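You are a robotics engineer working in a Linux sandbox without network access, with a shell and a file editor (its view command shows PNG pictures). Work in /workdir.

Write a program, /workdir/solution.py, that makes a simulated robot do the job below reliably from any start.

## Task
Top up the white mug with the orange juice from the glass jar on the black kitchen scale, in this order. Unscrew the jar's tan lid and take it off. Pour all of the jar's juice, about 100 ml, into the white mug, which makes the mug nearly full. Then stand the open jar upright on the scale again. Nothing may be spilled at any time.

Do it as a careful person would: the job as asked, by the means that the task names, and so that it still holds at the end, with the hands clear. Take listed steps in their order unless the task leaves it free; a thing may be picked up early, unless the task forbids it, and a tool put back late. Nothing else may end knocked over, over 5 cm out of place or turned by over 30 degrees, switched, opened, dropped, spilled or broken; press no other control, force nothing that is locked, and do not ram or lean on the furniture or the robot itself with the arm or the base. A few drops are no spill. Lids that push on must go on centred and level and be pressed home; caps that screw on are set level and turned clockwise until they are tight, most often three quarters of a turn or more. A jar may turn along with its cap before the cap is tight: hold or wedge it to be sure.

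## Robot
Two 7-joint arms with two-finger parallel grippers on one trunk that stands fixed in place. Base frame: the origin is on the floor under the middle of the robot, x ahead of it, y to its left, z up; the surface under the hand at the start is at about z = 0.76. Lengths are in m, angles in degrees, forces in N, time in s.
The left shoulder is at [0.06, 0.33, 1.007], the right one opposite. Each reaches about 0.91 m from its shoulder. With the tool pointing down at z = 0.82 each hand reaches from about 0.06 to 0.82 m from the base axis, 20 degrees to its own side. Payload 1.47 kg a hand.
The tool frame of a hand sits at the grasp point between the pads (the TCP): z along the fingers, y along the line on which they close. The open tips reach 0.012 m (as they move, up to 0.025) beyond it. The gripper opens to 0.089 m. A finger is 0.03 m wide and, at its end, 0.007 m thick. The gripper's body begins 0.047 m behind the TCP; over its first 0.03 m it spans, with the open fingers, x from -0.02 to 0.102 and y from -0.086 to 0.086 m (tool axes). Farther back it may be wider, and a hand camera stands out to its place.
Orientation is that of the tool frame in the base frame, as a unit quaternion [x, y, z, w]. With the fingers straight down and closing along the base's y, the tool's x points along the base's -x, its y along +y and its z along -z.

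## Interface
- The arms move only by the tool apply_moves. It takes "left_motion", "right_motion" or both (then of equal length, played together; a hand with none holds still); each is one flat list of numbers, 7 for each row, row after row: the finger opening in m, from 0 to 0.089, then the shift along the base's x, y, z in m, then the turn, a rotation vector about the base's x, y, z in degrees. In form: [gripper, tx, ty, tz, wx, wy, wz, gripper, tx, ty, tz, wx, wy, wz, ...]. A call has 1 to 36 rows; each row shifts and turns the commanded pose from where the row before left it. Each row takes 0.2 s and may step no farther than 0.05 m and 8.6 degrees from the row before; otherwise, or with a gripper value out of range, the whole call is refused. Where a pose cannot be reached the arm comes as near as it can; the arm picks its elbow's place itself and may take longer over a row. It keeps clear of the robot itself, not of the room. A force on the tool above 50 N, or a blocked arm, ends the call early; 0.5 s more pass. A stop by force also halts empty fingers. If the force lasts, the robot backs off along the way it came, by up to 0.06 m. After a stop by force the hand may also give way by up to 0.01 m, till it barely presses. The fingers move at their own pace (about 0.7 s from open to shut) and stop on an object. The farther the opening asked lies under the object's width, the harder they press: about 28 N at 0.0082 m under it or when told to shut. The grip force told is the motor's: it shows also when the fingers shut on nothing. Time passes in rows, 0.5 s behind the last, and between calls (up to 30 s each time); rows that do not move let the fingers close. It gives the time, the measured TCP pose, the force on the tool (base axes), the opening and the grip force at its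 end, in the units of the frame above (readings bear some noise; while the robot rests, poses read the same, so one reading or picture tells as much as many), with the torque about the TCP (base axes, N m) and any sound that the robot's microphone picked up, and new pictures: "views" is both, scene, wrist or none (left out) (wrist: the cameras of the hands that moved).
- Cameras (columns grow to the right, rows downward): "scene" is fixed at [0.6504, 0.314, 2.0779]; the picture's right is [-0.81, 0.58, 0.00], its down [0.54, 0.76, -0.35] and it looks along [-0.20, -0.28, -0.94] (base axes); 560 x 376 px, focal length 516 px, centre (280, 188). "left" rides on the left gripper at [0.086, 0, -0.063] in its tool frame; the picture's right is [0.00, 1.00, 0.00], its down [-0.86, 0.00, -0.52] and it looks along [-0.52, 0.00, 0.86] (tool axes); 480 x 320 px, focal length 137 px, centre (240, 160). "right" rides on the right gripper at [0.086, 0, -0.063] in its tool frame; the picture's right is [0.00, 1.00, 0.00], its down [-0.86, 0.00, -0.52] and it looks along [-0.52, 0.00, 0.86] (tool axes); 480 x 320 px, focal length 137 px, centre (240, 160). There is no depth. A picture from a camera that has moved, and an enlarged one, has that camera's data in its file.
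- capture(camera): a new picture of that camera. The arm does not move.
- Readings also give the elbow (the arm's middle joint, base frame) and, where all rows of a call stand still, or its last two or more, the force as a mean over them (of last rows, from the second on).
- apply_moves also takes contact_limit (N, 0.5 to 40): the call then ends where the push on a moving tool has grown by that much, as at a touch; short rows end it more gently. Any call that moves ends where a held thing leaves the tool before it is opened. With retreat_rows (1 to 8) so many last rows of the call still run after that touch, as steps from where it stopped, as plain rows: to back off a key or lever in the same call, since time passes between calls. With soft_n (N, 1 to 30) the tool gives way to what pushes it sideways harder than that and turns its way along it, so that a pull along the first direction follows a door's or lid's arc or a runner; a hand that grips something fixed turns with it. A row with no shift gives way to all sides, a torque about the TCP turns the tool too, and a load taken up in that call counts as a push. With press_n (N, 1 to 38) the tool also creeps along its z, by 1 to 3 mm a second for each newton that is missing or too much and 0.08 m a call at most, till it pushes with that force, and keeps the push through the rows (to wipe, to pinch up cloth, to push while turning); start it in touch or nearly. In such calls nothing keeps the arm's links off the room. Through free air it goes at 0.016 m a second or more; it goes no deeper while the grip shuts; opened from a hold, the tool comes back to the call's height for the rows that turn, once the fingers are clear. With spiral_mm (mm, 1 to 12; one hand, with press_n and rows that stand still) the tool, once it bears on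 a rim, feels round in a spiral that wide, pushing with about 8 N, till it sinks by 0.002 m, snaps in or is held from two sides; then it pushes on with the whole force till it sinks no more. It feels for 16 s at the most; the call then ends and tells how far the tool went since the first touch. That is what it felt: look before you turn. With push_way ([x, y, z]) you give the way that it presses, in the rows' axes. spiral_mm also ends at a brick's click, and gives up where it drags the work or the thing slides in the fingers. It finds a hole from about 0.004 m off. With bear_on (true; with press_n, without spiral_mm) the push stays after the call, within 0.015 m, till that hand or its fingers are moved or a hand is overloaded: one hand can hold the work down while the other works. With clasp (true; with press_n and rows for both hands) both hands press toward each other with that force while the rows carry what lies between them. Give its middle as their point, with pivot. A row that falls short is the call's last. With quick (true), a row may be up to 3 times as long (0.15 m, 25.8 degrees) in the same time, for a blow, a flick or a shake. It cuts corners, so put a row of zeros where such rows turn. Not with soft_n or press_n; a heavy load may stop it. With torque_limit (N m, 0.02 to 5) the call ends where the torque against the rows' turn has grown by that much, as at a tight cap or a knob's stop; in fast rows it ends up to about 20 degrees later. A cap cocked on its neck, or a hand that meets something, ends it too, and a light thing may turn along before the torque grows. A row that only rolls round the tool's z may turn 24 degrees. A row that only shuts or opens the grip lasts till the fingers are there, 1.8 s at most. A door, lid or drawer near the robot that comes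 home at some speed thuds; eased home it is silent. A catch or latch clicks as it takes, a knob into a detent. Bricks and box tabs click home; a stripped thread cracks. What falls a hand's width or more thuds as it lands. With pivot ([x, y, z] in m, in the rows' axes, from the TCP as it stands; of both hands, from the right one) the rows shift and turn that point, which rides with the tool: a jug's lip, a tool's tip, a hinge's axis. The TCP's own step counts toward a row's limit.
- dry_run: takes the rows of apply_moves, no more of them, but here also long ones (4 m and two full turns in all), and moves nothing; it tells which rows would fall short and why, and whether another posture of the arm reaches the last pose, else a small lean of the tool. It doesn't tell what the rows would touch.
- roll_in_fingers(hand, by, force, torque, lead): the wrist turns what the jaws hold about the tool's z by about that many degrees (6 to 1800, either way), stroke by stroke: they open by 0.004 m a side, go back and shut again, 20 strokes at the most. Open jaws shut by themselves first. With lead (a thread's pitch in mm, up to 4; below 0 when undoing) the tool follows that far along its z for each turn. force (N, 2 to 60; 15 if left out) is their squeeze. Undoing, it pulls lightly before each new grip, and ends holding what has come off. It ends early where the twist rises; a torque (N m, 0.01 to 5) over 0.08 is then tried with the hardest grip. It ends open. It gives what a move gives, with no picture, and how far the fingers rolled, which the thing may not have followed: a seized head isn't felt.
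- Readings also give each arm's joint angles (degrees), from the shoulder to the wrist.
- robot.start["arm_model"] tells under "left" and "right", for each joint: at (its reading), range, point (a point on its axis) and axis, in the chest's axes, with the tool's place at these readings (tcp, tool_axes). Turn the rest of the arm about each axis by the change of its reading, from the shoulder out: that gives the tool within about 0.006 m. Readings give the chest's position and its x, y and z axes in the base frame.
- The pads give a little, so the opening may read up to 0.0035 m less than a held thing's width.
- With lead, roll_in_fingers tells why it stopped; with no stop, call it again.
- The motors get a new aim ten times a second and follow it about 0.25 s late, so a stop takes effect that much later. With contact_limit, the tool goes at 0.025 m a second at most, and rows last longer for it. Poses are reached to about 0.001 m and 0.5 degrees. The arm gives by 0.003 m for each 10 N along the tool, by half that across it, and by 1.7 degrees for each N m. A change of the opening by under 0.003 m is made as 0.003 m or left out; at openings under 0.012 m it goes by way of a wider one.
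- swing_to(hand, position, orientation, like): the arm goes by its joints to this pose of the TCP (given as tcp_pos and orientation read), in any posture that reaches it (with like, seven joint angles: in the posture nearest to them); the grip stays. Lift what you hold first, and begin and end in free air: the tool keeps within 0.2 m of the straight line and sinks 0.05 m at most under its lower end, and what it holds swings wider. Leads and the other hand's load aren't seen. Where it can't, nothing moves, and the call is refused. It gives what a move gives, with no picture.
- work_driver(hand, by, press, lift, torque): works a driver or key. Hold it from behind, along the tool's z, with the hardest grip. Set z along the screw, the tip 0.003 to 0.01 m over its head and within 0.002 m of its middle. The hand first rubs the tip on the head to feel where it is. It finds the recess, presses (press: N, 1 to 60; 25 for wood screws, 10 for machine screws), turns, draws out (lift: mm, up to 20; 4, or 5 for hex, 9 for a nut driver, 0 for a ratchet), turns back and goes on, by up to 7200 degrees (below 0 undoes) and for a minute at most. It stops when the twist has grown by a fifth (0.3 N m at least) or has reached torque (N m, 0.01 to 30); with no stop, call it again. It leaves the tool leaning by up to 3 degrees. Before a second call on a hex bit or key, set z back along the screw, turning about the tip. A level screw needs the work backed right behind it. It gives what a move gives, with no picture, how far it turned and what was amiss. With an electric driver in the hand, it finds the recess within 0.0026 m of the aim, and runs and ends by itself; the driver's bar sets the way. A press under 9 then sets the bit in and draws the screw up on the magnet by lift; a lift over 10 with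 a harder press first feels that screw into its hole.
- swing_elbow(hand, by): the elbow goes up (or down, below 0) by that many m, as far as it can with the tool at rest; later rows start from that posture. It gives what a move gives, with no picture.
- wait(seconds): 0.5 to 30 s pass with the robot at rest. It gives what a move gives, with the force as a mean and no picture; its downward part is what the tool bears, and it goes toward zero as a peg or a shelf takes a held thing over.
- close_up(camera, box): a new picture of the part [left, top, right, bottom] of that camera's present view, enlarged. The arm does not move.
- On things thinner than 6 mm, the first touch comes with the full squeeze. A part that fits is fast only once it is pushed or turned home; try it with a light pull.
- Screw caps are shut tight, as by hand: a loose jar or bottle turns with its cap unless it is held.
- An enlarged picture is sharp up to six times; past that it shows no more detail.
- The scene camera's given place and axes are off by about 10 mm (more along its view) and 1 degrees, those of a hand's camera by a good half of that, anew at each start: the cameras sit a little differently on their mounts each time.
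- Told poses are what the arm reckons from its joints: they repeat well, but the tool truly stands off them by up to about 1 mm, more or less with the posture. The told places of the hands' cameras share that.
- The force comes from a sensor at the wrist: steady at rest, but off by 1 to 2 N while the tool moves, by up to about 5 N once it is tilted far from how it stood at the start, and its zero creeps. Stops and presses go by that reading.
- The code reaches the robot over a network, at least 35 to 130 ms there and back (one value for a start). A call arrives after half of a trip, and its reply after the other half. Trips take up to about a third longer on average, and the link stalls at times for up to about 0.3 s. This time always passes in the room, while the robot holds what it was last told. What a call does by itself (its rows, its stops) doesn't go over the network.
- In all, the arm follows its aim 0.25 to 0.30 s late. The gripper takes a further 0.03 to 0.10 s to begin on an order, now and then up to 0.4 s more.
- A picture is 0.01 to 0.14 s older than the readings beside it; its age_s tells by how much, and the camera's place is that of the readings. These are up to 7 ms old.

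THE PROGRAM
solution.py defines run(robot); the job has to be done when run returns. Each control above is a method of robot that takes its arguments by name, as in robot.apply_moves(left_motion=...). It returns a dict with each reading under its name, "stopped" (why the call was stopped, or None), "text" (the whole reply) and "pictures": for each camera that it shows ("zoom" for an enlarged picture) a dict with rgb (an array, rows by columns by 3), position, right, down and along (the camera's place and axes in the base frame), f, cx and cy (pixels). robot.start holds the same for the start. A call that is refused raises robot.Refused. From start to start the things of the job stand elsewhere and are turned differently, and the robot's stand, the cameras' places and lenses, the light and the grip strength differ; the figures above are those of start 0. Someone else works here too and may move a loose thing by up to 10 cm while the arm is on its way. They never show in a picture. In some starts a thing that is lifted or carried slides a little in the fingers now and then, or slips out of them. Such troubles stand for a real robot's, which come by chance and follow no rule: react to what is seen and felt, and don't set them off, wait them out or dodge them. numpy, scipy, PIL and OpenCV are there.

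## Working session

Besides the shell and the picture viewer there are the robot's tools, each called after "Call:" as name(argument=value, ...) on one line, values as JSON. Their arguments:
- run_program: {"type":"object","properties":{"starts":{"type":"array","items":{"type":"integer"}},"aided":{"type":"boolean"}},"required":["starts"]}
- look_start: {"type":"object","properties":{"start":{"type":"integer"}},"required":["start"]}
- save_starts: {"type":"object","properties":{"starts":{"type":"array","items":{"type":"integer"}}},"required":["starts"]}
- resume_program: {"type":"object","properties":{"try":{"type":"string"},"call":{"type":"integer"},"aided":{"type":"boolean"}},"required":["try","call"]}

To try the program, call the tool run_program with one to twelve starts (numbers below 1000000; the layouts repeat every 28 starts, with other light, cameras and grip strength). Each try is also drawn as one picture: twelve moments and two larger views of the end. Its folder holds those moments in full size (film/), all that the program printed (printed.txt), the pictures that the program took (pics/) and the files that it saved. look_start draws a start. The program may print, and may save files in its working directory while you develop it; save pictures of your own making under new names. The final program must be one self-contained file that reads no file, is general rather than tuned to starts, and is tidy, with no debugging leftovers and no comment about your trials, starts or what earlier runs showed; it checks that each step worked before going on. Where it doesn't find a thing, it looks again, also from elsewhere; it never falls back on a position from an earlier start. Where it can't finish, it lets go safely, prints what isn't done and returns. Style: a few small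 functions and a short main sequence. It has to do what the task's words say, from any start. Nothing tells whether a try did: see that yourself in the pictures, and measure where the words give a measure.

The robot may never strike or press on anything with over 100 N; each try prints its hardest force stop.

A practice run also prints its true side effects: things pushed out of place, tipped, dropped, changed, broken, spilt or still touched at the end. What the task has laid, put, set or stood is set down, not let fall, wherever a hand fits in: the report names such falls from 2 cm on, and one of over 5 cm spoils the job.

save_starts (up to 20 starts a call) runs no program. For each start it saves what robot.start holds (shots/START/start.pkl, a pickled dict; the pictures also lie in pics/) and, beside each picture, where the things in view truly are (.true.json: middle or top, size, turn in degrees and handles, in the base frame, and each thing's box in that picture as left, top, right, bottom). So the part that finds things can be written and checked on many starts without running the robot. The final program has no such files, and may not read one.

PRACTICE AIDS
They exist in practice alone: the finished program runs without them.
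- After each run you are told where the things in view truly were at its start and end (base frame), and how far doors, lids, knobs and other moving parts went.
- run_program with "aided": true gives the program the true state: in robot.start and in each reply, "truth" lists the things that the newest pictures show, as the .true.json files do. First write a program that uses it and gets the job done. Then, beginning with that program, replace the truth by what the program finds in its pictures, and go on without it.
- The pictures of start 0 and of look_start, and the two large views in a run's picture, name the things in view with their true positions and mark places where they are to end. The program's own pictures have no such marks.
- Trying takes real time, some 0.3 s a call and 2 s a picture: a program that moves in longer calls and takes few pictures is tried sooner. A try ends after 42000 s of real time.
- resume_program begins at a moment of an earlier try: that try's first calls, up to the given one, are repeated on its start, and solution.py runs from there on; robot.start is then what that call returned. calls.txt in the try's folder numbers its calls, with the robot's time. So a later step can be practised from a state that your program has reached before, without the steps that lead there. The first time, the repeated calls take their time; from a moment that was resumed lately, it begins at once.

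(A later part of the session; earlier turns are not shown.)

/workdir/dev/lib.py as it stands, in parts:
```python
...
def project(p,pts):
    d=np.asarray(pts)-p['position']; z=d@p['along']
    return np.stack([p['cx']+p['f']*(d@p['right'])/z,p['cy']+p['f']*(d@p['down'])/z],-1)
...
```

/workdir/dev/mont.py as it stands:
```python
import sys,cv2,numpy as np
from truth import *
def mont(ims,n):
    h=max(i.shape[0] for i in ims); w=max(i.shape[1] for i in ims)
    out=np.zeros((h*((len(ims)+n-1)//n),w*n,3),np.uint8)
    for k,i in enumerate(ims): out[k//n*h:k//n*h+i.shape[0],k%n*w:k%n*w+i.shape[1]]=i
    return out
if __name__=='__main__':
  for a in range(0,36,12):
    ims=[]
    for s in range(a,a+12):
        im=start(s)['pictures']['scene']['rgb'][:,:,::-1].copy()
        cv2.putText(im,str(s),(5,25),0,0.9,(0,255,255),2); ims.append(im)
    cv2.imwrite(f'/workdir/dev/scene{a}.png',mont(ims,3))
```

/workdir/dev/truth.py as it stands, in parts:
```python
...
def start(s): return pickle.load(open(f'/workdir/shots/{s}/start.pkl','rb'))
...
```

View /workdir/dev/z.png

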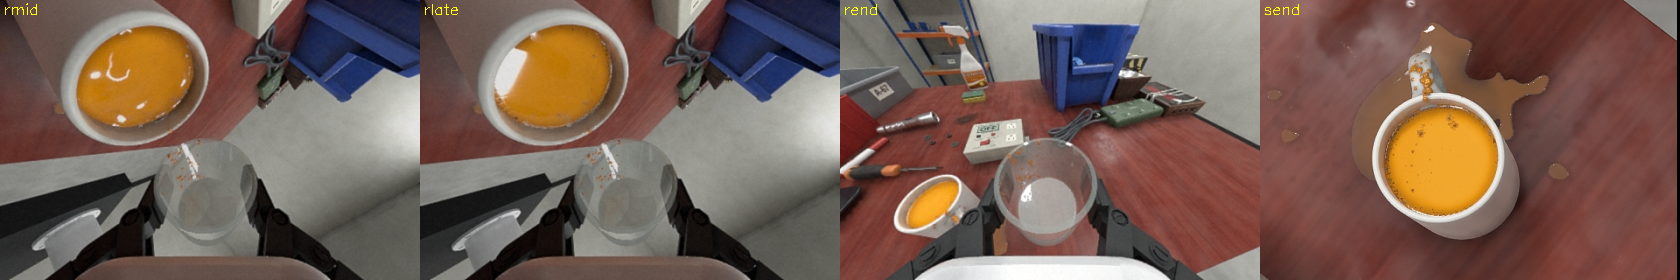

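```bash
cd /workdir; cat dev/lib.py; echo ------; cat dev/e8.py; echo ------; cat dev/e9.py; echo ------; cat dev/px.sh; echo -----; cat dev/geo.py
```

```text
import numpy as np, cv2, pickle
from scipy.spatial.transform import Rotation as Rot
np.set_printoptions(precision=4,suppress=True,linewidth=170)
UP=np.array([0,0,1.])
def turn(axis,deg): return Rot.from_rotvec(np.radians(deg)*np.asarray(axis,float)/np.linalg.norm(axis)).as_matrix()
def side(yaw,pitch):
    y,p=np.radians([yaw,pitch]); z=np.array([np.cos(y)*np.cos(p),np.sin(y)*np.cos(p),-np.sin(p)])
    yy=np.array([np.sin(y),-np.cos(y),0]); return np.c_[np.cross(yy,z),yy,z]
def down(yaw): return turn(UP,yaw)@np.diag([-1.,1,-1])
class B:
    def __init__(s,robot):
        s.r=robot; s.now=dict(robot.start); s.grip={h:min(.089,robot.start[h+'_width']) for h in('left','right')}; s.n=0
        for h in s.grip:
            if robot.start[h+'_gripper_force']>5: s.grip[h]=0.0
    def call(s,name,**k):
        r=getattr(s.r,name)(**k); s.now.update(r); return r
    def pose(s,h): return np.array(s.now[h+'_tcp_pos']),Rot.from_quat(s.now[h+'_orientation']).as_matrix()
    def rows(s,h,poses,step=.03,deg=7):
        p,R=s.pose(h); out=[]
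        for q,Q in poses:
            w=Rot.from_matrix(Q@R.T).as_rotvec(degrees=True); d=q-p
            n=int(max(1,np.ceil(np.linalg.norm(d)/step),np.ceil(np.linalg.norm(w)/deg)))
            out+=[[s.grip[h],*(d/n),*(w/n)]]*n; p,R=q,Q
        return out
    def play(s,h,rows,**k):
        for i in range(0,len(rows),36):
            r=s.call('apply_moves',**{h+'_motion':[float(x) for x in np.ravel(rows[i:i+36])]},**k)
            if r['stopped']: print('STOP',r['stopped']); break
        return r
    def go(s,h,*poses,step=.03,deg=7,**k):
        r=s.play(h,s.rows(h,poses,step,deg),**k); p,R=s.pose(h)
        s.log(h,'go err %.4f %.1f'%(np.linalg.norm(p-poses[-1][0]),np.degrees(Rot.from_matrix(R@poses[-1][1].T).magnitude()))); return r
    def fingers(s,h,w,**k):
        s.grip[h]=w; r=s.play(h,[[w,0,0,0,0,0,0]],**k); s.log(h,'grip %.3f'%w); return r
    def swing(s,h,p,R,like=None):
        k=dict(like=list(map(float,like))) if like is not None else {}
        r=s.call('swing_to',hand=h,position=list(map(float,p)),orientation=list(map(float,Rot.from_matrix(R).as_quat())),**k); s.log(h,'swing'); return r
    def log(s,h,t):
        n=s.now; print('%.1f'%n['clock'],h[0],t,n[h+'_tcp_pos'],'F',n[h+'_wrist_force'],'T',n[h+'_torque'],'w',n[h+'_width'],n[h+'_gripper_force'],'q',np.round(n[h+'_joint angles']).astype(int).tolist())
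    def pic(s,cam,name=None,box=None):
        r=s.call('close_up',camera=cam,box=[float(b) for b in box]) if box is not None else s.call('capture',camera=cam)
        p=r['pictures']['zoom' if box is not None else cam]
        if name: cv2.imwrite(name+'.png',p['rgb'][:,:,::-1]); pickle.dump((p,{k:v for k,v in s.now.items() if k not in('pictures','arm_model')}),open(name+'.pkl','wb'))
        return p
    def zoom(s,cam,pt,half,name=None):
        p=s.pic(cam); u,v=project(p,pt); z=(pt-p['position'])@p['along']; a=half*p['f']/z; H,W=p['rgb'].shape[:2]
        return s.pic(cam,name,[max(0,u-a*1.3),max(0,v-a),min(W,u+a*1.3),min(H,v+a)])
def project(p,pts):
    d=np.asarray(pts)-p['position']; z=d@p['along']
    return np.stack([p['cx']+p['f']*(d@p['right'])/z,p['cy']+p['f']*(d@p['down'])/z],-1)
def true(r,name):
    return next((t for t in r['truth'] if t['name']==name),None)
------
def run(robot):
    b=B(robot); b.log=lambda *a:None
    jar=np.array(true(robot.start,'frosted glass jar')['centre']); mug=np.array(true(robot.start,'mug')['centre'])
    yaw=np.degrees(np.arctan2(jar[1]+.33,jar[0]-.06))-25
    b.go('left',(np.array([.42,.40,1.12]),down(100)),(np.array([jar[0]-.05,jar[1]+.15,1.08]),down(180+yaw)),step=.05,deg=8.5)
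    R=side(yaw,13); f=side(yaw,0)[:,2]; g=np.r_[jar[:2],.824]-.003*f
    r=b.swing('right',g-.10*f+.12*UP,R,[50,55,0,90,-140,55,160])
    b.go('right',(g-.08*f+.015*UP,R))
    b.go('right',(g,R),step=.015)
    b.fingers('right',0.0)
    top=np.r_[jar[:2],.879]; Q=down(180+yaw)
    b.go('left',(top+.06*UP,Q)); b.go('left',(top,Q),step=.015); b.fingers('left',0.)
    for i in range(20):
        r=b.play('left',[[0,0,0,0.001,0,0,0]]*2+[[0]*7]*2)
        print(r['left_mean force'][2],r.get('heard'),end='; ')
        if r.get('heard') or (i>2 and r['left_mean force'][2]>-2): break
    b.go('left',(top+.07*UP,Q))
    spot=top+[-.06,.19,0]; spot[2]=.879-.842+.76
    b.go('left',(spot+.12*UP,Q),(spot+.012*UP,Q))
    r=b.go('left',(spot-.01*UP,Q),step=.004,contact_limit=3); print(r['left_tcp_pos'])
    b.fingers('left',.089); b.go('left',(spot+.2*UP,Q))
    b.pic('right','open')
------
def pour(mug,yaw,psi,th,d,h,pitch=13,below=.028):
    u=turn(UP,yaw+psi)@[1,0,0]; T=turn(np.cross(UP,u),th)
    lip=np.r_[mug[:2],.855+h]-d*u; mouth=lip-T@(.035*u)
    f=turn(UP,yaw)@[1,0,0]
    return mouth+T@(-below*UP-.003*f),T@side(yaw,pitch)
def extra(r): return [(k,v) for k,v in r.items() if not k.startswith(('left','right','text','chest','truth','pictures','clock','stopped'))]
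def run(robot):
    b=B(robot); b.log=lambda *a:None
    mug=np.array([.545,-.226]); beta=12; psi=PSI
    p,R=b.pose('right'); b.go('right',(p+.12*UP,R),step=.015)
    hs=lambda th:np.interp(th,[0,40,60,90,120],HS)
    ds=lambda th:np.interp(th,[0,40,60,90,120],DS)
    P=lambda th:pour(mug,beta-25+.1*th,psi,th,ds(th),hs(th))
    b.go('right',P(0),step=.02,deg=4)
    b.go('right',*[P(t) for t in np.linspace(5,T0,7)],deg=6)
    f0=b.play('right',[[0]*7]*4)['right_mean force']; t0=b.now['clock']
    r=b.play('right',b.rows('right',[P(t) for t in np.arange(T0+STEP,TE+.1,STEP)],.15,25),**({'quick':True} if STEP>8 else {}))
    print(r['clock']-t0,f0,extra(r)); b.pic('right','rmid')
    r=b.play('right',[[0]*7]*12); print(r['right_mean force'])
    b.pic('right','rlate')
    b.go('right',*[P(t) for t in np.linspace(TE,0,16)[1:]],deg=8.5)
    b.go('right',(P(0)[0]+[0,-.12,0],P(0)[1]))
    b.pic('right','rend'); b.zoom('scene',np.r_[mug,.82],.09,'send')
------
cd /workdir; (cat dev/lib.py; echo "$1"; cat dev/e9.py) > solution.py
-----
from lib import *
import kin
def box(x,y,z,s=.004):
    g=[np.linspace(a,b,max(2,int(abs(b-a)/s)+1)) for a,b in (x,y,z)]
    return np.stack(np.meshgrid(*g),-1).reshape(-1,3)
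def link(a,b,hx,r):
    out=[]
    for t in np.linspace(0,1,10):
        y,z=np.array(a)*(1-t)+np.array(b)*t; out.append(box((-hx,hx),(y-r,y+r),(z-r,z+r),.006))
    return np.vstack(out)
def hand(w=.07):
    h=w/2
    f=np.vstack([box((-.015,.015),(h,h+.008),(-.022,.020)),box((-.008,.008),(h,h+.014),(-.02,.012)),link((h+.008,-.02),(h+.014,-.03),.016,.006),link((h+.012,-.03),(h+.04,-.055),.009,.007),link((h+.04,-.055),(.05,-.085),.008,.007)])
    f=np.vstack([f,f*[1,-1,1]])
    body=np.vstack([box((-.021-k*.0018,.021+k*.0018),(-.048,.048),(-.05-k*.01,-.05-k*.01-.001),.008) for k in range(10)])
    a=np.linspace(0,6.28,24); fl=np.vstack([np.c_[.04*np.cos(a),.04*np.sin(a),0*a+z] for z in np.arange(-.28,-.14,.01)])
    return dict(finger=f,body=np.vstack([body,fl]),cam=box((.072,.108),(-.013,.013),(-.1,-.058)),pod=box((-.054,-.03),(-.017,.017),(-.121,-.083)))
def jarpts():
    a=np.linspace(0,2*np.pi,48); return np.vstack([np.c_[.035*np.cos(a),.035*np.sin(a),0*a+z] for z in np.arange(-.074,.001,.002)])
H=hand(); JP=jarpts()
def pour(mug,yaw,psi,th,d,h,pitch=13,below=.028):
    """tool pose and jar pose; lip d short of mug centre, h over rim"""
    u=turn(UP,yaw+psi)@[1,0,0]; T=turn(np.cross(UP,u),th)
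    lip=np.r_[mug[:2],.855+h]-d*u; mouth=lip-T@(.035*u)
    f=turn(UP,yaw)@[1,0,0]
    return mouth+T@(-below*UP-.003*f),T@side(yaw,pitch),mouth,T
def clear(P,mug=(0,0)):
    r=np.hypot(P[:,0]-mug[0],P[:,1]-mug[1]); z=P[:,2]
    body=np.hypot(np.maximum(r-.039,0),np.maximum(z-.855,0)); hd=np.hypot(np.maximum(r-.078,0),np.maximum(z-.847,0))
    return body.min(),hd.min()
if __name__=='__main__':
  for psi in (0,30,45,60,90):
    print('psi',psi)
    for th in (40,50,60,70,80,90,100,110,120,130):
        o=[]
        for d in (.022,.015):
            need={}
            for k in ('jar','finger','cam','body','pod'):
                for h in np.arange(0,.1,.001):
                    p,R,m,T=pour((0,0),0,psi,th,d,h)
                    if k=='jar': c=clear(JP@T.T+m)[0]
                    else: c=min(clear(H[k]@R.T+p))
                    if c>=.006: break
                need[k]=int(round(h*1000))
            o.append(need)
        print('  ',th,o)
```

```bash
cd /workdir; ls runs; ls runs/016_start4 runs/016_start4/film; cat runs/016_start4/printed.txt | tail -40; cat dev/kin.py; cat dev/m.py; cat dev/truth.py
```

```text
003_start2
004_start8
005_start2
006_start22
007_start22
008_start22
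009_start22
010_start22
011_start22
012_start22
013_start0
013_start1
013_start22
013_start4
014_start4
015_start4
016_start4
runs/016_start4:
calls.txt
film
film.png
pics
printed.txt
rend.pkl
rend.png
rlate.pkl
rlate.png
rmid.pkl
rmid.png
send.pkl
send.png
solution.py

runs/016_start4/film:
00_41s.png
01_41s.png
02_48s.png
03_48s.png
04_54s.png
05_54s.png
06_61s.png
07_61s.png
08_63s.png
09_63s.png
10_63s.png
11_63s.png
2.3999999999999986 [0.39, -0.3, -3.6] []
[0.37, -0.24, -2.65]
import numpy as np
from scipy.spatial.transform import Rotation as Rot
from scipy.optimize import least_squares
from truth import start,truth
S0=start(0); CH=np.array(S0['chest position'])
def rod(a,t):
    K=np.array([[0,-a[2],a[1]],[a[2],0,-a[0]],[-a[1],a[0],0]])
    return np.eye(3)+np.sin(t)*K+(1-np.cos(t))*K@K
def fk(h,q,full=False):
    m=S0['arm_model'][h]; R=np.eye(3); t=np.zeros(3); P=[];A=[]
    for i in range(7):
        a=np.array(m['axis'][i]); a/=np.linalg.norm(a); p=np.array(m['point'][i])
        P.append(R@p+t+CH); A.append(R@a)
        Ri=rod(a,np.radians(q[i]-m['at'][i])); t=R@(p-Ri@p)+t; R=R@Ri
    p=R@np.array(m['tcp'])+t+CH; Rt=R@np.array(m['tool_axes']).T
    return (p,Rt,np.array(P),np.array(A)) if full else (p,Rt)
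LIM=np.array(S0['arm_model']['left']['range'])
def ik(h,p,R,q0,it=100,rest=None,w=0.0):
    q=np.array(q0,float)
    for k in range(it):
        pp,RR,P,A=fk(h,q,True)
        e=np.r_[p-pp,0.3*Rot.from_matrix(R@RR.T).as_rotvec()]
        if np.linalg.norm(e)<2e-4 and (rest is None or k>20): break
        J=np.vstack([np.cross(A,pp-P).T,0.3*A.T])
        Ji=J.T@np.linalg.inv(J@J.T+1e-4*np.eye(6))
        dq=Ji@e
        if rest is not None and k<=20: dq+= w*(np.eye(7)-np.linalg.pinv(J)@J)@np.radians(rest-q)
        dq*=min(1,0.25/np.abs(dq).max())
        q=np.clip(q+np.degrees(dq),LIM[:,0],LIM[:,1])
    return q,np.linalg.norm(e)
def side(yaw,pitch):
    y,p=np.radians([yaw,pitch]); z=np.array([np.cos(y)*np.cos(p),np.sin(y)*np.cos(p),-np.sin(p)])
    yy=np.array([np.sin(y),-np.cos(y),0]); return np.c_[np.cross(yy,z),yy,z]
if __name__=='__main__':
    np.set_printoptions(precision=3,suppress=True,linewidth=160)
    rng=np.random.default_rng(0)
    for h,j,yaw in [('right',(.678,.15),25),('right',(.728,.2),30),('right',(.578,.25),10),('right',(.578,.1),10),('left',(.678,.15),0)]:
        print(h,j,yaw); R=side(yaw,6); out=[]
        for k in range(40):
            q0=rng.uniform(LIM[:,0],LIM[:,1])*0.6; q0[3]=100;q0[1]=abs(q0[1])*.5; q0[0]*=.5;q0[2]*=.5
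            q,e=ik(h,np.r_[j,.816],R,q0)
            if e<1e-3:
                P=fk(h,q,True)[2]; out.append((P[4][2],q,P[3],P[4]))
        for o in sorted(out,key=lambda o:-o[0])[:8]: print('  ',o[1].round(0),o[2],o[3])
import cv2,sys,glob
from mont import mont
d=sorted(glob.glob('/workdir/runs/'+sys.argv[1]+'*'))[-1]+'/'; n=int(sys.argv[2]); H=int(sys.argv[3]); ims=[]
for pat in sys.argv[4:]:
    for f in sorted(glob.glob(d+pat+'.png')):
        i=cv2.imread(f); i=cv2.resize(i,None,fx=H/i.shape[0],fy=H/i.shape[0],interpolation=cv2.INTER_AREA); cv2.putText(i,f.split('/')[-1][:-4],(3,14),0,.5,(0,255,255),1); ims.append(i)
cv2.imwrite('/workdir/dev/z.png',mont(ims,n))
import json,pickle,glob,numpy as np
def truth(s):
    d={}
    for c in ('scene','left','right'):
        for t in json.load(open(f'/workdir/shots/{s}/pics/000_{c}.true.json'))['things']:
            d.setdefault(t['name'],t)
    return d
def start(s): return pickle.load(open(f'/workdir/shots/{s}/start.pkl','rb'))
if __name__=='__main__':
  for s in range(40):
    d=truth(s); st=start(s)
    print(s,st['left_tcp_pos'],st['right_tcp_pos'],st['chest position'],np.round(st['pictures']['scene']['position'],2),st['pictures']['scene']['f'],st['pictures']['left']['f'])
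    for k,t in d.items():
        print('    ',k,t.get('centre',t.get('top')),t.get('size'),t.get('yaw'),t.get('foot_top_z'),t.get('handles',''))
```

```bash
cd /workdir; bash dev/px.sh "PSI=45;T0=38;TE=110;STEP=8;HS=[.11,.045,.032,.022,.02];DS=[.01,.008,.008,.008,.008]"
```

```text
(no output)
```

Call:
resume_program(try="014_start4", call=20)

```text
start 4: the program ran to its end; ended at 63 s after 13 calls; force stops 0; side effects: jar is still touched; picture: runs/017_start4/film.png
truly, at the start (base frame, m): frosted glass jar middle [0.578, 0.1, 0.815], turned -90.0 degrees; mug middle [0.545, -0.226, 0.807], turned -127.0 degrees; kitchen scale pan top [0.578, 0.1, 0.778], turned -90.0 degrees; lid middle [0.578, 0.1, 0.855], turned -90.0 degrees; kitchen scale tare button middle [0.474, 0.045, 0.779], slid to -0.0 (shut 0.0, open 0.002); kitchen scale middle [0.56, 0.1, 0.769], turned -90.0 degrees
truly, at the end (base frame, m): frosted glass jar middle [0.507, -0.37, 0.927], turned -117.0 degrees; mug middle [0.545, -0.226, 0.807], turned -127.0 degrees; kitchen scale pan top [0.578, 0.1, 0.778], turned -90.0 degrees; lid middle [0.519, 0.29, 0.773], turned -89.0 degrees; front test outlet middle [0.717, -0.317, 0.801], slid to -0.0 (shut 0.0, open 0.0); test box switch middle [0.709, -0.25, 0.812], turned to -12.0 degrees (shut -12.0, open 12.0); red reset button middle [0.74, -0.267, 0.812], slid to -0.0 (shut 0.0, open 0.002); kitchen scale middle [0.56, 0.1, 0.769], turned -90.0 degrees; black test button middle [0.74, -0.228, 0.812], slid to -0.0 (shut 0.0, open 0.002); rear test outlet middle [0.771, -0.317, 0.801], slid to -0.0 (shut 0.0, open 0.0); kitchen scale tare button middle [0.474, 0.045, 0.779], slid to -0.0 (shut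 0.0, open 0.002); power strip cord middle [0.768, -0.53, 0.772]; intake card middle [0.72, 0.47, 0.76], turned -87.0 degrees; hook bin middle [0.82, 0.225, 0.822], turned -90.0 degrees; marker pen middle [0.78, 0.1, 0.769], turned -10.0 degrees; ink pad middle [0.85, 0.37, 0.768], turned -90.0 degrees
truly, parts that move: kitchen scale tare button slides from 0 (shut) to 2 (open) mm: -0 at the start, -0 to -0 on the way, -0 at the end; test box switch turns from -12 (shut) to 12 (open) degrees: -12 at the start, -12 to -12 on the way, -12 at the end; black test button slides from 0 (shut) to 2 (open) mm: -0 at the start, -0 to -0 on the way, -0 at the end; front test outlet slides from 0 (shut) to 0 (open) mm: -0 at the start, -0 to -0 on the way, -0 at the end; red reset button slides from 0 (shut) to 2 (open) mm: -0 at the start, -0 to -0 on the way, -0 at the end; rear test outlet slides from 0 (shut) to 0 (open) mm: -0 at the start, -0 to -0 on the way, -0 at the end
2.4000000000000057 [0.25, -0.29, -3.26] []
[0.51, -0.19, -2.48]
```

```bash
cd /workdir/dev; python m.py 017 2 380 rmid rlate rend send
```

```text
(no output)
```

View /workdir/dev/z.png

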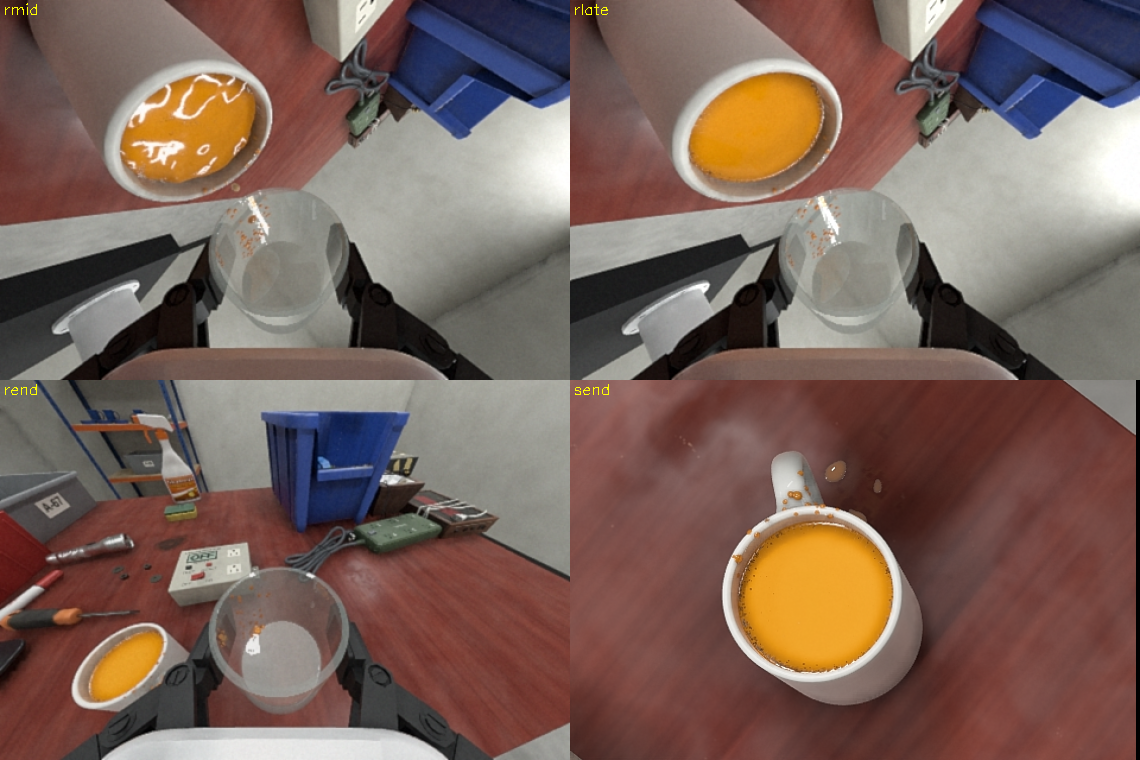

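```bash
cd /workdir; bash dev/px.sh "PSI=45;T0=38;TE=110;STEP=8;HS=[.11,.045,.034,.026,.024];DS=[.0,-.002,-.002,.0,.0]"
```

```text
(no output)
```

Call:
resume_program(try="014_start4", call=20)

```text
start 4: the program ran to its end; ended at 63 s after 13 calls; force stops 0; side effects: jar is still touched; picture: runs/018_start4/film.png
truly, at the start (base frame, m): frosted glass jar middle [0.578, 0.1, 0.815], turned -90.0 degrees; mug middle [0.545, -0.226, 0.807], turned -127.0 degrees; kitchen scale pan top [0.578, 0.1, 0.778], turned -90.0 degrees; lid middle [0.578, 0.1, 0.855], turned -90.0 degrees; kitchen scale tare button middle [0.474, 0.045, 0.779], slid to -0.0 (shut 0.0, open 0.002); kitchen scale middle [0.56, 0.1, 0.769], turned -90.0 degrees
truly, at the end (base frame, m): frosted glass jar middle [0.515, -0.365, 0.927], turned -117.0 degrees; mug middle [0.545, -0.226, 0.807], turned -127.0 degrees; kitchen scale pan top [0.578, 0.1, 0.778], turned -90.0 degrees; lid middle [0.519, 0.29, 0.773], turned -89.0 degrees; front test outlet middle [0.717, -0.317, 0.801], slid to -0.0 (shut 0.0, open 0.0); test box switch middle [0.709, -0.25, 0.812], turned to -12.0 degrees (shut -12.0, open 12.0); red reset button middle [0.74, -0.267, 0.812], slid to -0.0 (shut 0.0, open 0.002); black test button middle [0.74, -0.228, 0.812], slid to -0.0 (shut 0.0, open 0.002); rear test outlet middle [0.771, -0.317, 0.801], slid to -0.0 (shut 0.0, open 0.0); kitchen scale middle [0.56, 0.1, 0.769], turned -90.0 degrees; kitchen scale tare button middle [0.474, 0.045, 0.779], slid to -0.0 (shut 0.0, open 0.002); power strip cord middle [0.768, -0.53, 0.772]; hook bin middle [0.82, 0.225, 0.822], turned -90.0 degrees; steel washer middle [0.78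, -0.13, 0.761], turned -33.0 degrees; marker pen middle [0.78, 0.1, 0.769], turned -10.0 degrees; cross screwdriver middle [0.7, -0.03, 0.775], turned -96.0 degrees
truly, parts that move: kitchen scale tare button slides from 0 (shut) to 2 (open) mm: -0 at the start, -0 to -0 on the way, -0 at the end; black test button slides from 0 (shut) to 2 (open) mm: -0 at the start, -0 to -0 on the way, -0 at the end; test box switch turns from -12 (shut) to 12 (open) degrees: -12 at the start, -12 to -12 on the way, -12 at the end; front test outlet slides from 0 (shut) to 0 (open) mm: -0 at the start, -0 to -0 on the way, -0 at the end; red reset button slides from 0 (shut) to 2 (open) mm: -0 at the start, -0 to -0 on the way, -0 at the end; rear test outlet slides from 0 (shut) to 0 (open) mm: -0 at the start, -0 to -0 on the way, -0 at the end
2.4000000000000057 [0.35, -0.27, -3.29] []
[0.53, -0.2, -2.48]
```

```bash
cd /workdir/dev; python m.py 018 2 380 rmid rlate rend send
```

```text
(no output)
```

View /workdir/dev/z.png

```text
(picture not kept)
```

```bash
cd /workdir; bash dev/px.sh "PSI=45;T0=38;TE=110;STEP=8;HS=[.11,.048,.037,.028,.026];DS=[-.01,-.012,-.012,-.01,-.01]"
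```

```text
(no output)
```

Call:
resume_program(try="014_start4", call=20)

```text
start 4: the program ran to its end; ended at 63 s after 13 calls; force stops 0; side effects: jar is still touched; picture: runs/019_start4/film.png
truly, at the start (base frame, m): frosted glass jar middle [0.578, 0.1, 0.815], turned -90.0 degrees; mug middle [0.545, -0.226, 0.807], turned -127.0 degrees; kitchen scale pan top [0.578, 0.1, 0.778], turned -90.0 degrees; lid middle [0.578, 0.1, 0.855], turned -90.0 degrees; kitchen scale tare button middle [0.474, 0.045, 0.779], slid to -0.0 (shut 0.0, open 0.002); kitchen scale middle [0.56, 0.1, 0.769], turned -90.0 degrees
truly, at the end (base frame, m): frosted glass jar middle [0.525, -0.359, 0.928], turned -117.0 degrees; mug middle [0.545, -0.226, 0.807], turned -127.0 degrees; kitchen scale pan top [0.578, 0.1, 0.778], turned -90.0 degrees; lid middle [0.519, 0.29, 0.773], turned -89.0 degrees; front test outlet middle [0.717, -0.317, 0.801], slid to -0.0 (shut 0.0, open 0.0); test box switch middle [0.709, -0.25, 0.812], turned to -12.0 degrees (shut -12.0, open 12.0); red reset button middle [0.74, -0.267, 0.812], slid to -0.0 (shut 0.0, open 0.002); black test button middle [0.74, -0.228, 0.812], slid to -0.0 (shut 0.0, open 0.002); rear test outlet middle [0.771, -0.317, 0.801], slid to -0.0 (shut 0.0, open 0.0); kitchen scale middle [0.56, 0.1, 0.769], turned -90.0 degrees; kitchen scale tare button middle [0.474, 0.045, 0.779], slid to -0.0 (shut 0.0, open 0.002); power strip cord middle [0.768, -0.53, 0.772]; hook bin middle [0.82, 0.225, 0.822], turned -90.0 degrees; steel washer middle [0.78, -0.13, 0.761], turned -33.0 degrees; marker pen middle [0.78, 0.1, 0.769], turned -10.0 degrees; cross screwdriver middle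 [0.7, -0.03, 0.775], turned -96.0 degrees
truly, parts that move: kitchen scale tare button slides from 0 (shut) to 2 (open) mm: -0 at the start, -0 to -0 on the way, -0 at the end; black test button slides from 0 (shut) to 2 (open) mm: -0 at the start, -0 to -0 on the way, -0 at the end; test box switch turns from -12 (shut) to 12 (open) degrees: -12 at the start, -12 to -12 on the way, -12 at the end; front test outlet slides from 0 (shut) to 0 (open) mm: -0 at the start, -0 to -0 on the way, -0 at the end; red reset button slides from 0 (shut) to 2 (open) mm: -0 at the start, -0 to -0 on the way, -0 at the end; rear test outlet slides from 0 (shut) to 0 (open) mm: -0 at the start, -0 to -0 on the way, -0 at the end
2.4000000000000057 [0.34, -0.27, -3.31] []
[0.35, -0.12, -2.52]
```

```bash
cd /workdir/dev; ls ../runs | tail -3; python m.py $(ls ../runs | tail -1 | cut -c1-3) 2 380 rmid rlate rend send
```

```text
017_start4
018_start4
019_start4
```

View /workdir/dev/z.png

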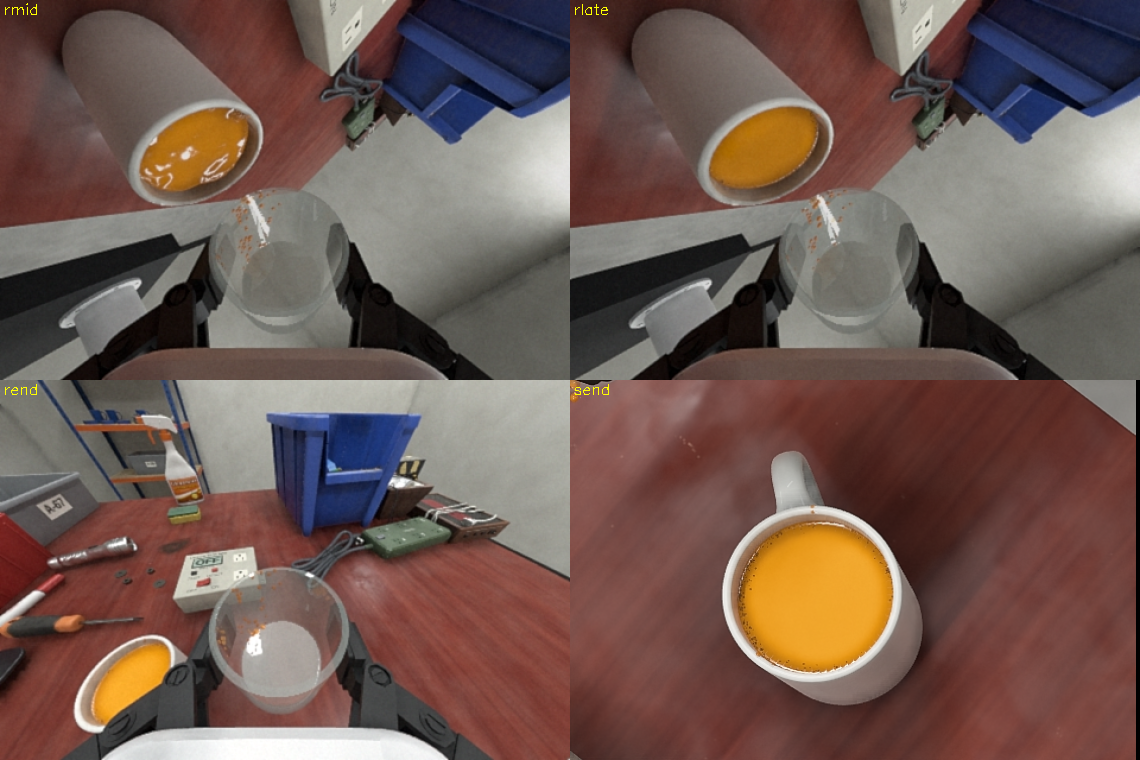

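```bash
cd /workdir; bash dev/px.sh "PSI=45;T0=38;TE=110;STEP=8;HS=[.11,.052,.042,.03,.028];DS=[-.02,-.022,-.022,-.02,-.02]"
```

```text
(no output)
```

Call:
resume_program(try="014_start4", call=20)

```text
start 4: the program ran to its end; ended at 63 s after 13 calls; force stops 0; side effects: jar is still touched; picture: runs/020_start4/film.png
truly, at the start (base frame, m): frosted glass jar middle [0.578, 0.1, 0.815], turned -90.0 degrees; mug middle [0.545, -0.226, 0.807], turned -127.0 degrees; kitchen scale pan top [0.578, 0.1, 0.778], turned -90.0 degrees; lid middle [0.578, 0.1, 0.855], turned -90.0 degrees; kitchen scale tare button middle [0.474, 0.045, 0.779], slid to -0.0 (shut 0.0, open 0.002); kitchen scale middle [0.56, 0.1, 0.769], turned -90.0 degrees
truly, at the end (base frame, m): frosted glass jar middle [0.534, -0.352, 0.928], turned -117.0 degrees; mug middle [0.545, -0.226, 0.807], turned -127.0 degrees; kitchen scale pan top [0.578, 0.1, 0.778], turned -90.0 degrees; lid middle [0.519, 0.29, 0.773], turned -89.0 degrees; front test outlet middle [0.717, -0.317, 0.801], slid to -0.0 (shut 0.0, open 0.0); test box switch middle [0.709, -0.25, 0.812], turned to -12.0 degrees (shut -12.0, open 12.0); red reset button middle [0.74, -0.267, 0.812], slid to -0.0 (shut 0.0, open 0.002); black test button middle [0.74, -0.228, 0.812], slid to -0.0 (shut 0.0, open 0.002); rear test outlet middle [0.771, -0.317, 0.801], slid to -0.0 (shut 0.0, open 0.0); kitchen scale middle [0.56, 0.1, 0.769], turned -90.0 degrees; kitchen scale tare button middle [0.474, 0.045, 0.779], slid to -0.0 (shut 0.0, open 0.002); power strip cord middle [0.768, -0.53, 0.772]; hook bin middle [0.82, 0.225, 0.822], turned -90.0 degrees; steel washer middle [0.78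, -0.13, 0.761], turned -33.0 degrees; marker pen middle [0.78, 0.1, 0.769], turned -10.0 degrees; cross screwdriver middle [0.7, -0.03, 0.775], turned -96.0 degrees
truly, parts that move: kitchen scale tare button slides from 0 (shut) to 2 (open) mm: -0 at the start, -0 to -0 on the way, -0 at the end; black test button slides from 0 (shut) to 2 (open) mm: -0 at the start, -0 to -0 on the way, -0 at the end; test box switch turns from -12 (shut) to 12 (open) degrees: -12 at the start, -12 to -12 on the way, -12 at the end; front test outlet slides from 0 (shut) to 0 (open) mm: -0 at the start, -0 to -0 on the way, -0 at the end; red reset button slides from 0 (shut) to 2 (open) mm: -0 at the start, -0 to -0 on the way, -0 at the end; rear test outlet slides from 0 (shut) to 0 (open) mm: -0 at the start, -0 to -0 on the way, -0 at the end
2.4000000000000057 [0.38, -0.23, -3.27] []
[0.51, -0.16, -2.43]
```

```bash
cd /workdir/dev; python m.py $(ls ../runs | tail -1 | cut -c1-3) 2 300 rmid send
```

```text
(no output)
```

View /workdir/dev/z.png

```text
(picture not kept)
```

```bash
cd /workdir/dev; cat mont.py; cat > v0.py <<'E'
from lib import *
from truth import *
from mont import mont
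def top(p,z,x0=.40,x1=.95,y0=-.45,y1=.42,s=.003):
    X,Y=np.meshgrid(np.arange(x1,x0,-s),np.arange(y1,y0,-s),indexing='ij')
    uv=project(p,np.stack([X,Y,0*X+z],-1)).astype(np.float32)
    return cv2.remap(p['rgb'],uv[...,0],uv[...,1],cv2.INTER_LINEAR)
import sys
if __name__=='__main__':
  ims=[]
  for s in range(int(sys.argv[2]),int(sys.argv[3])):
    i=top(start(s)['pictures'][sys.argv[1]],.86)[:,:,::-1].copy(); cv2.putText(i,str(s),(3,14),0,.5,(0,255,255),1); ims.append(i)
  cv2.imwrite('z.png',mont(ims,5))
E
python v0.py scene 0 30
```

```text
import sys,cv2,numpy as np
from truth import *
def mont(ims,n):
    h=max(i.shape[0] for i in ims); w=max(i.shape[1] for i in ims)
    out=np.zeros((h*((len(ims)+n-1)//n),w*n,3),np.uint8)
    for k,i in enumerate(ims): out[k//n*h:k//n*h+i.shape[0],k%n*w:k%n*w+i.shape[1]]=i
    return out
if __name__=='__main__':
  for a in range(0,36,12):
    ims=[]
    for s in range(a,a+12):
        im=start(s)['pictures']['scene']['rgb'][:,:,::-1].copy()
        cv2.putText(im,str(s),(5,25),0,0.9,(0,255,255),2); ims.append(im)
    cv2.imwrite(f'/workdir/dev/scene{a}.png',mont(ims,3))
```

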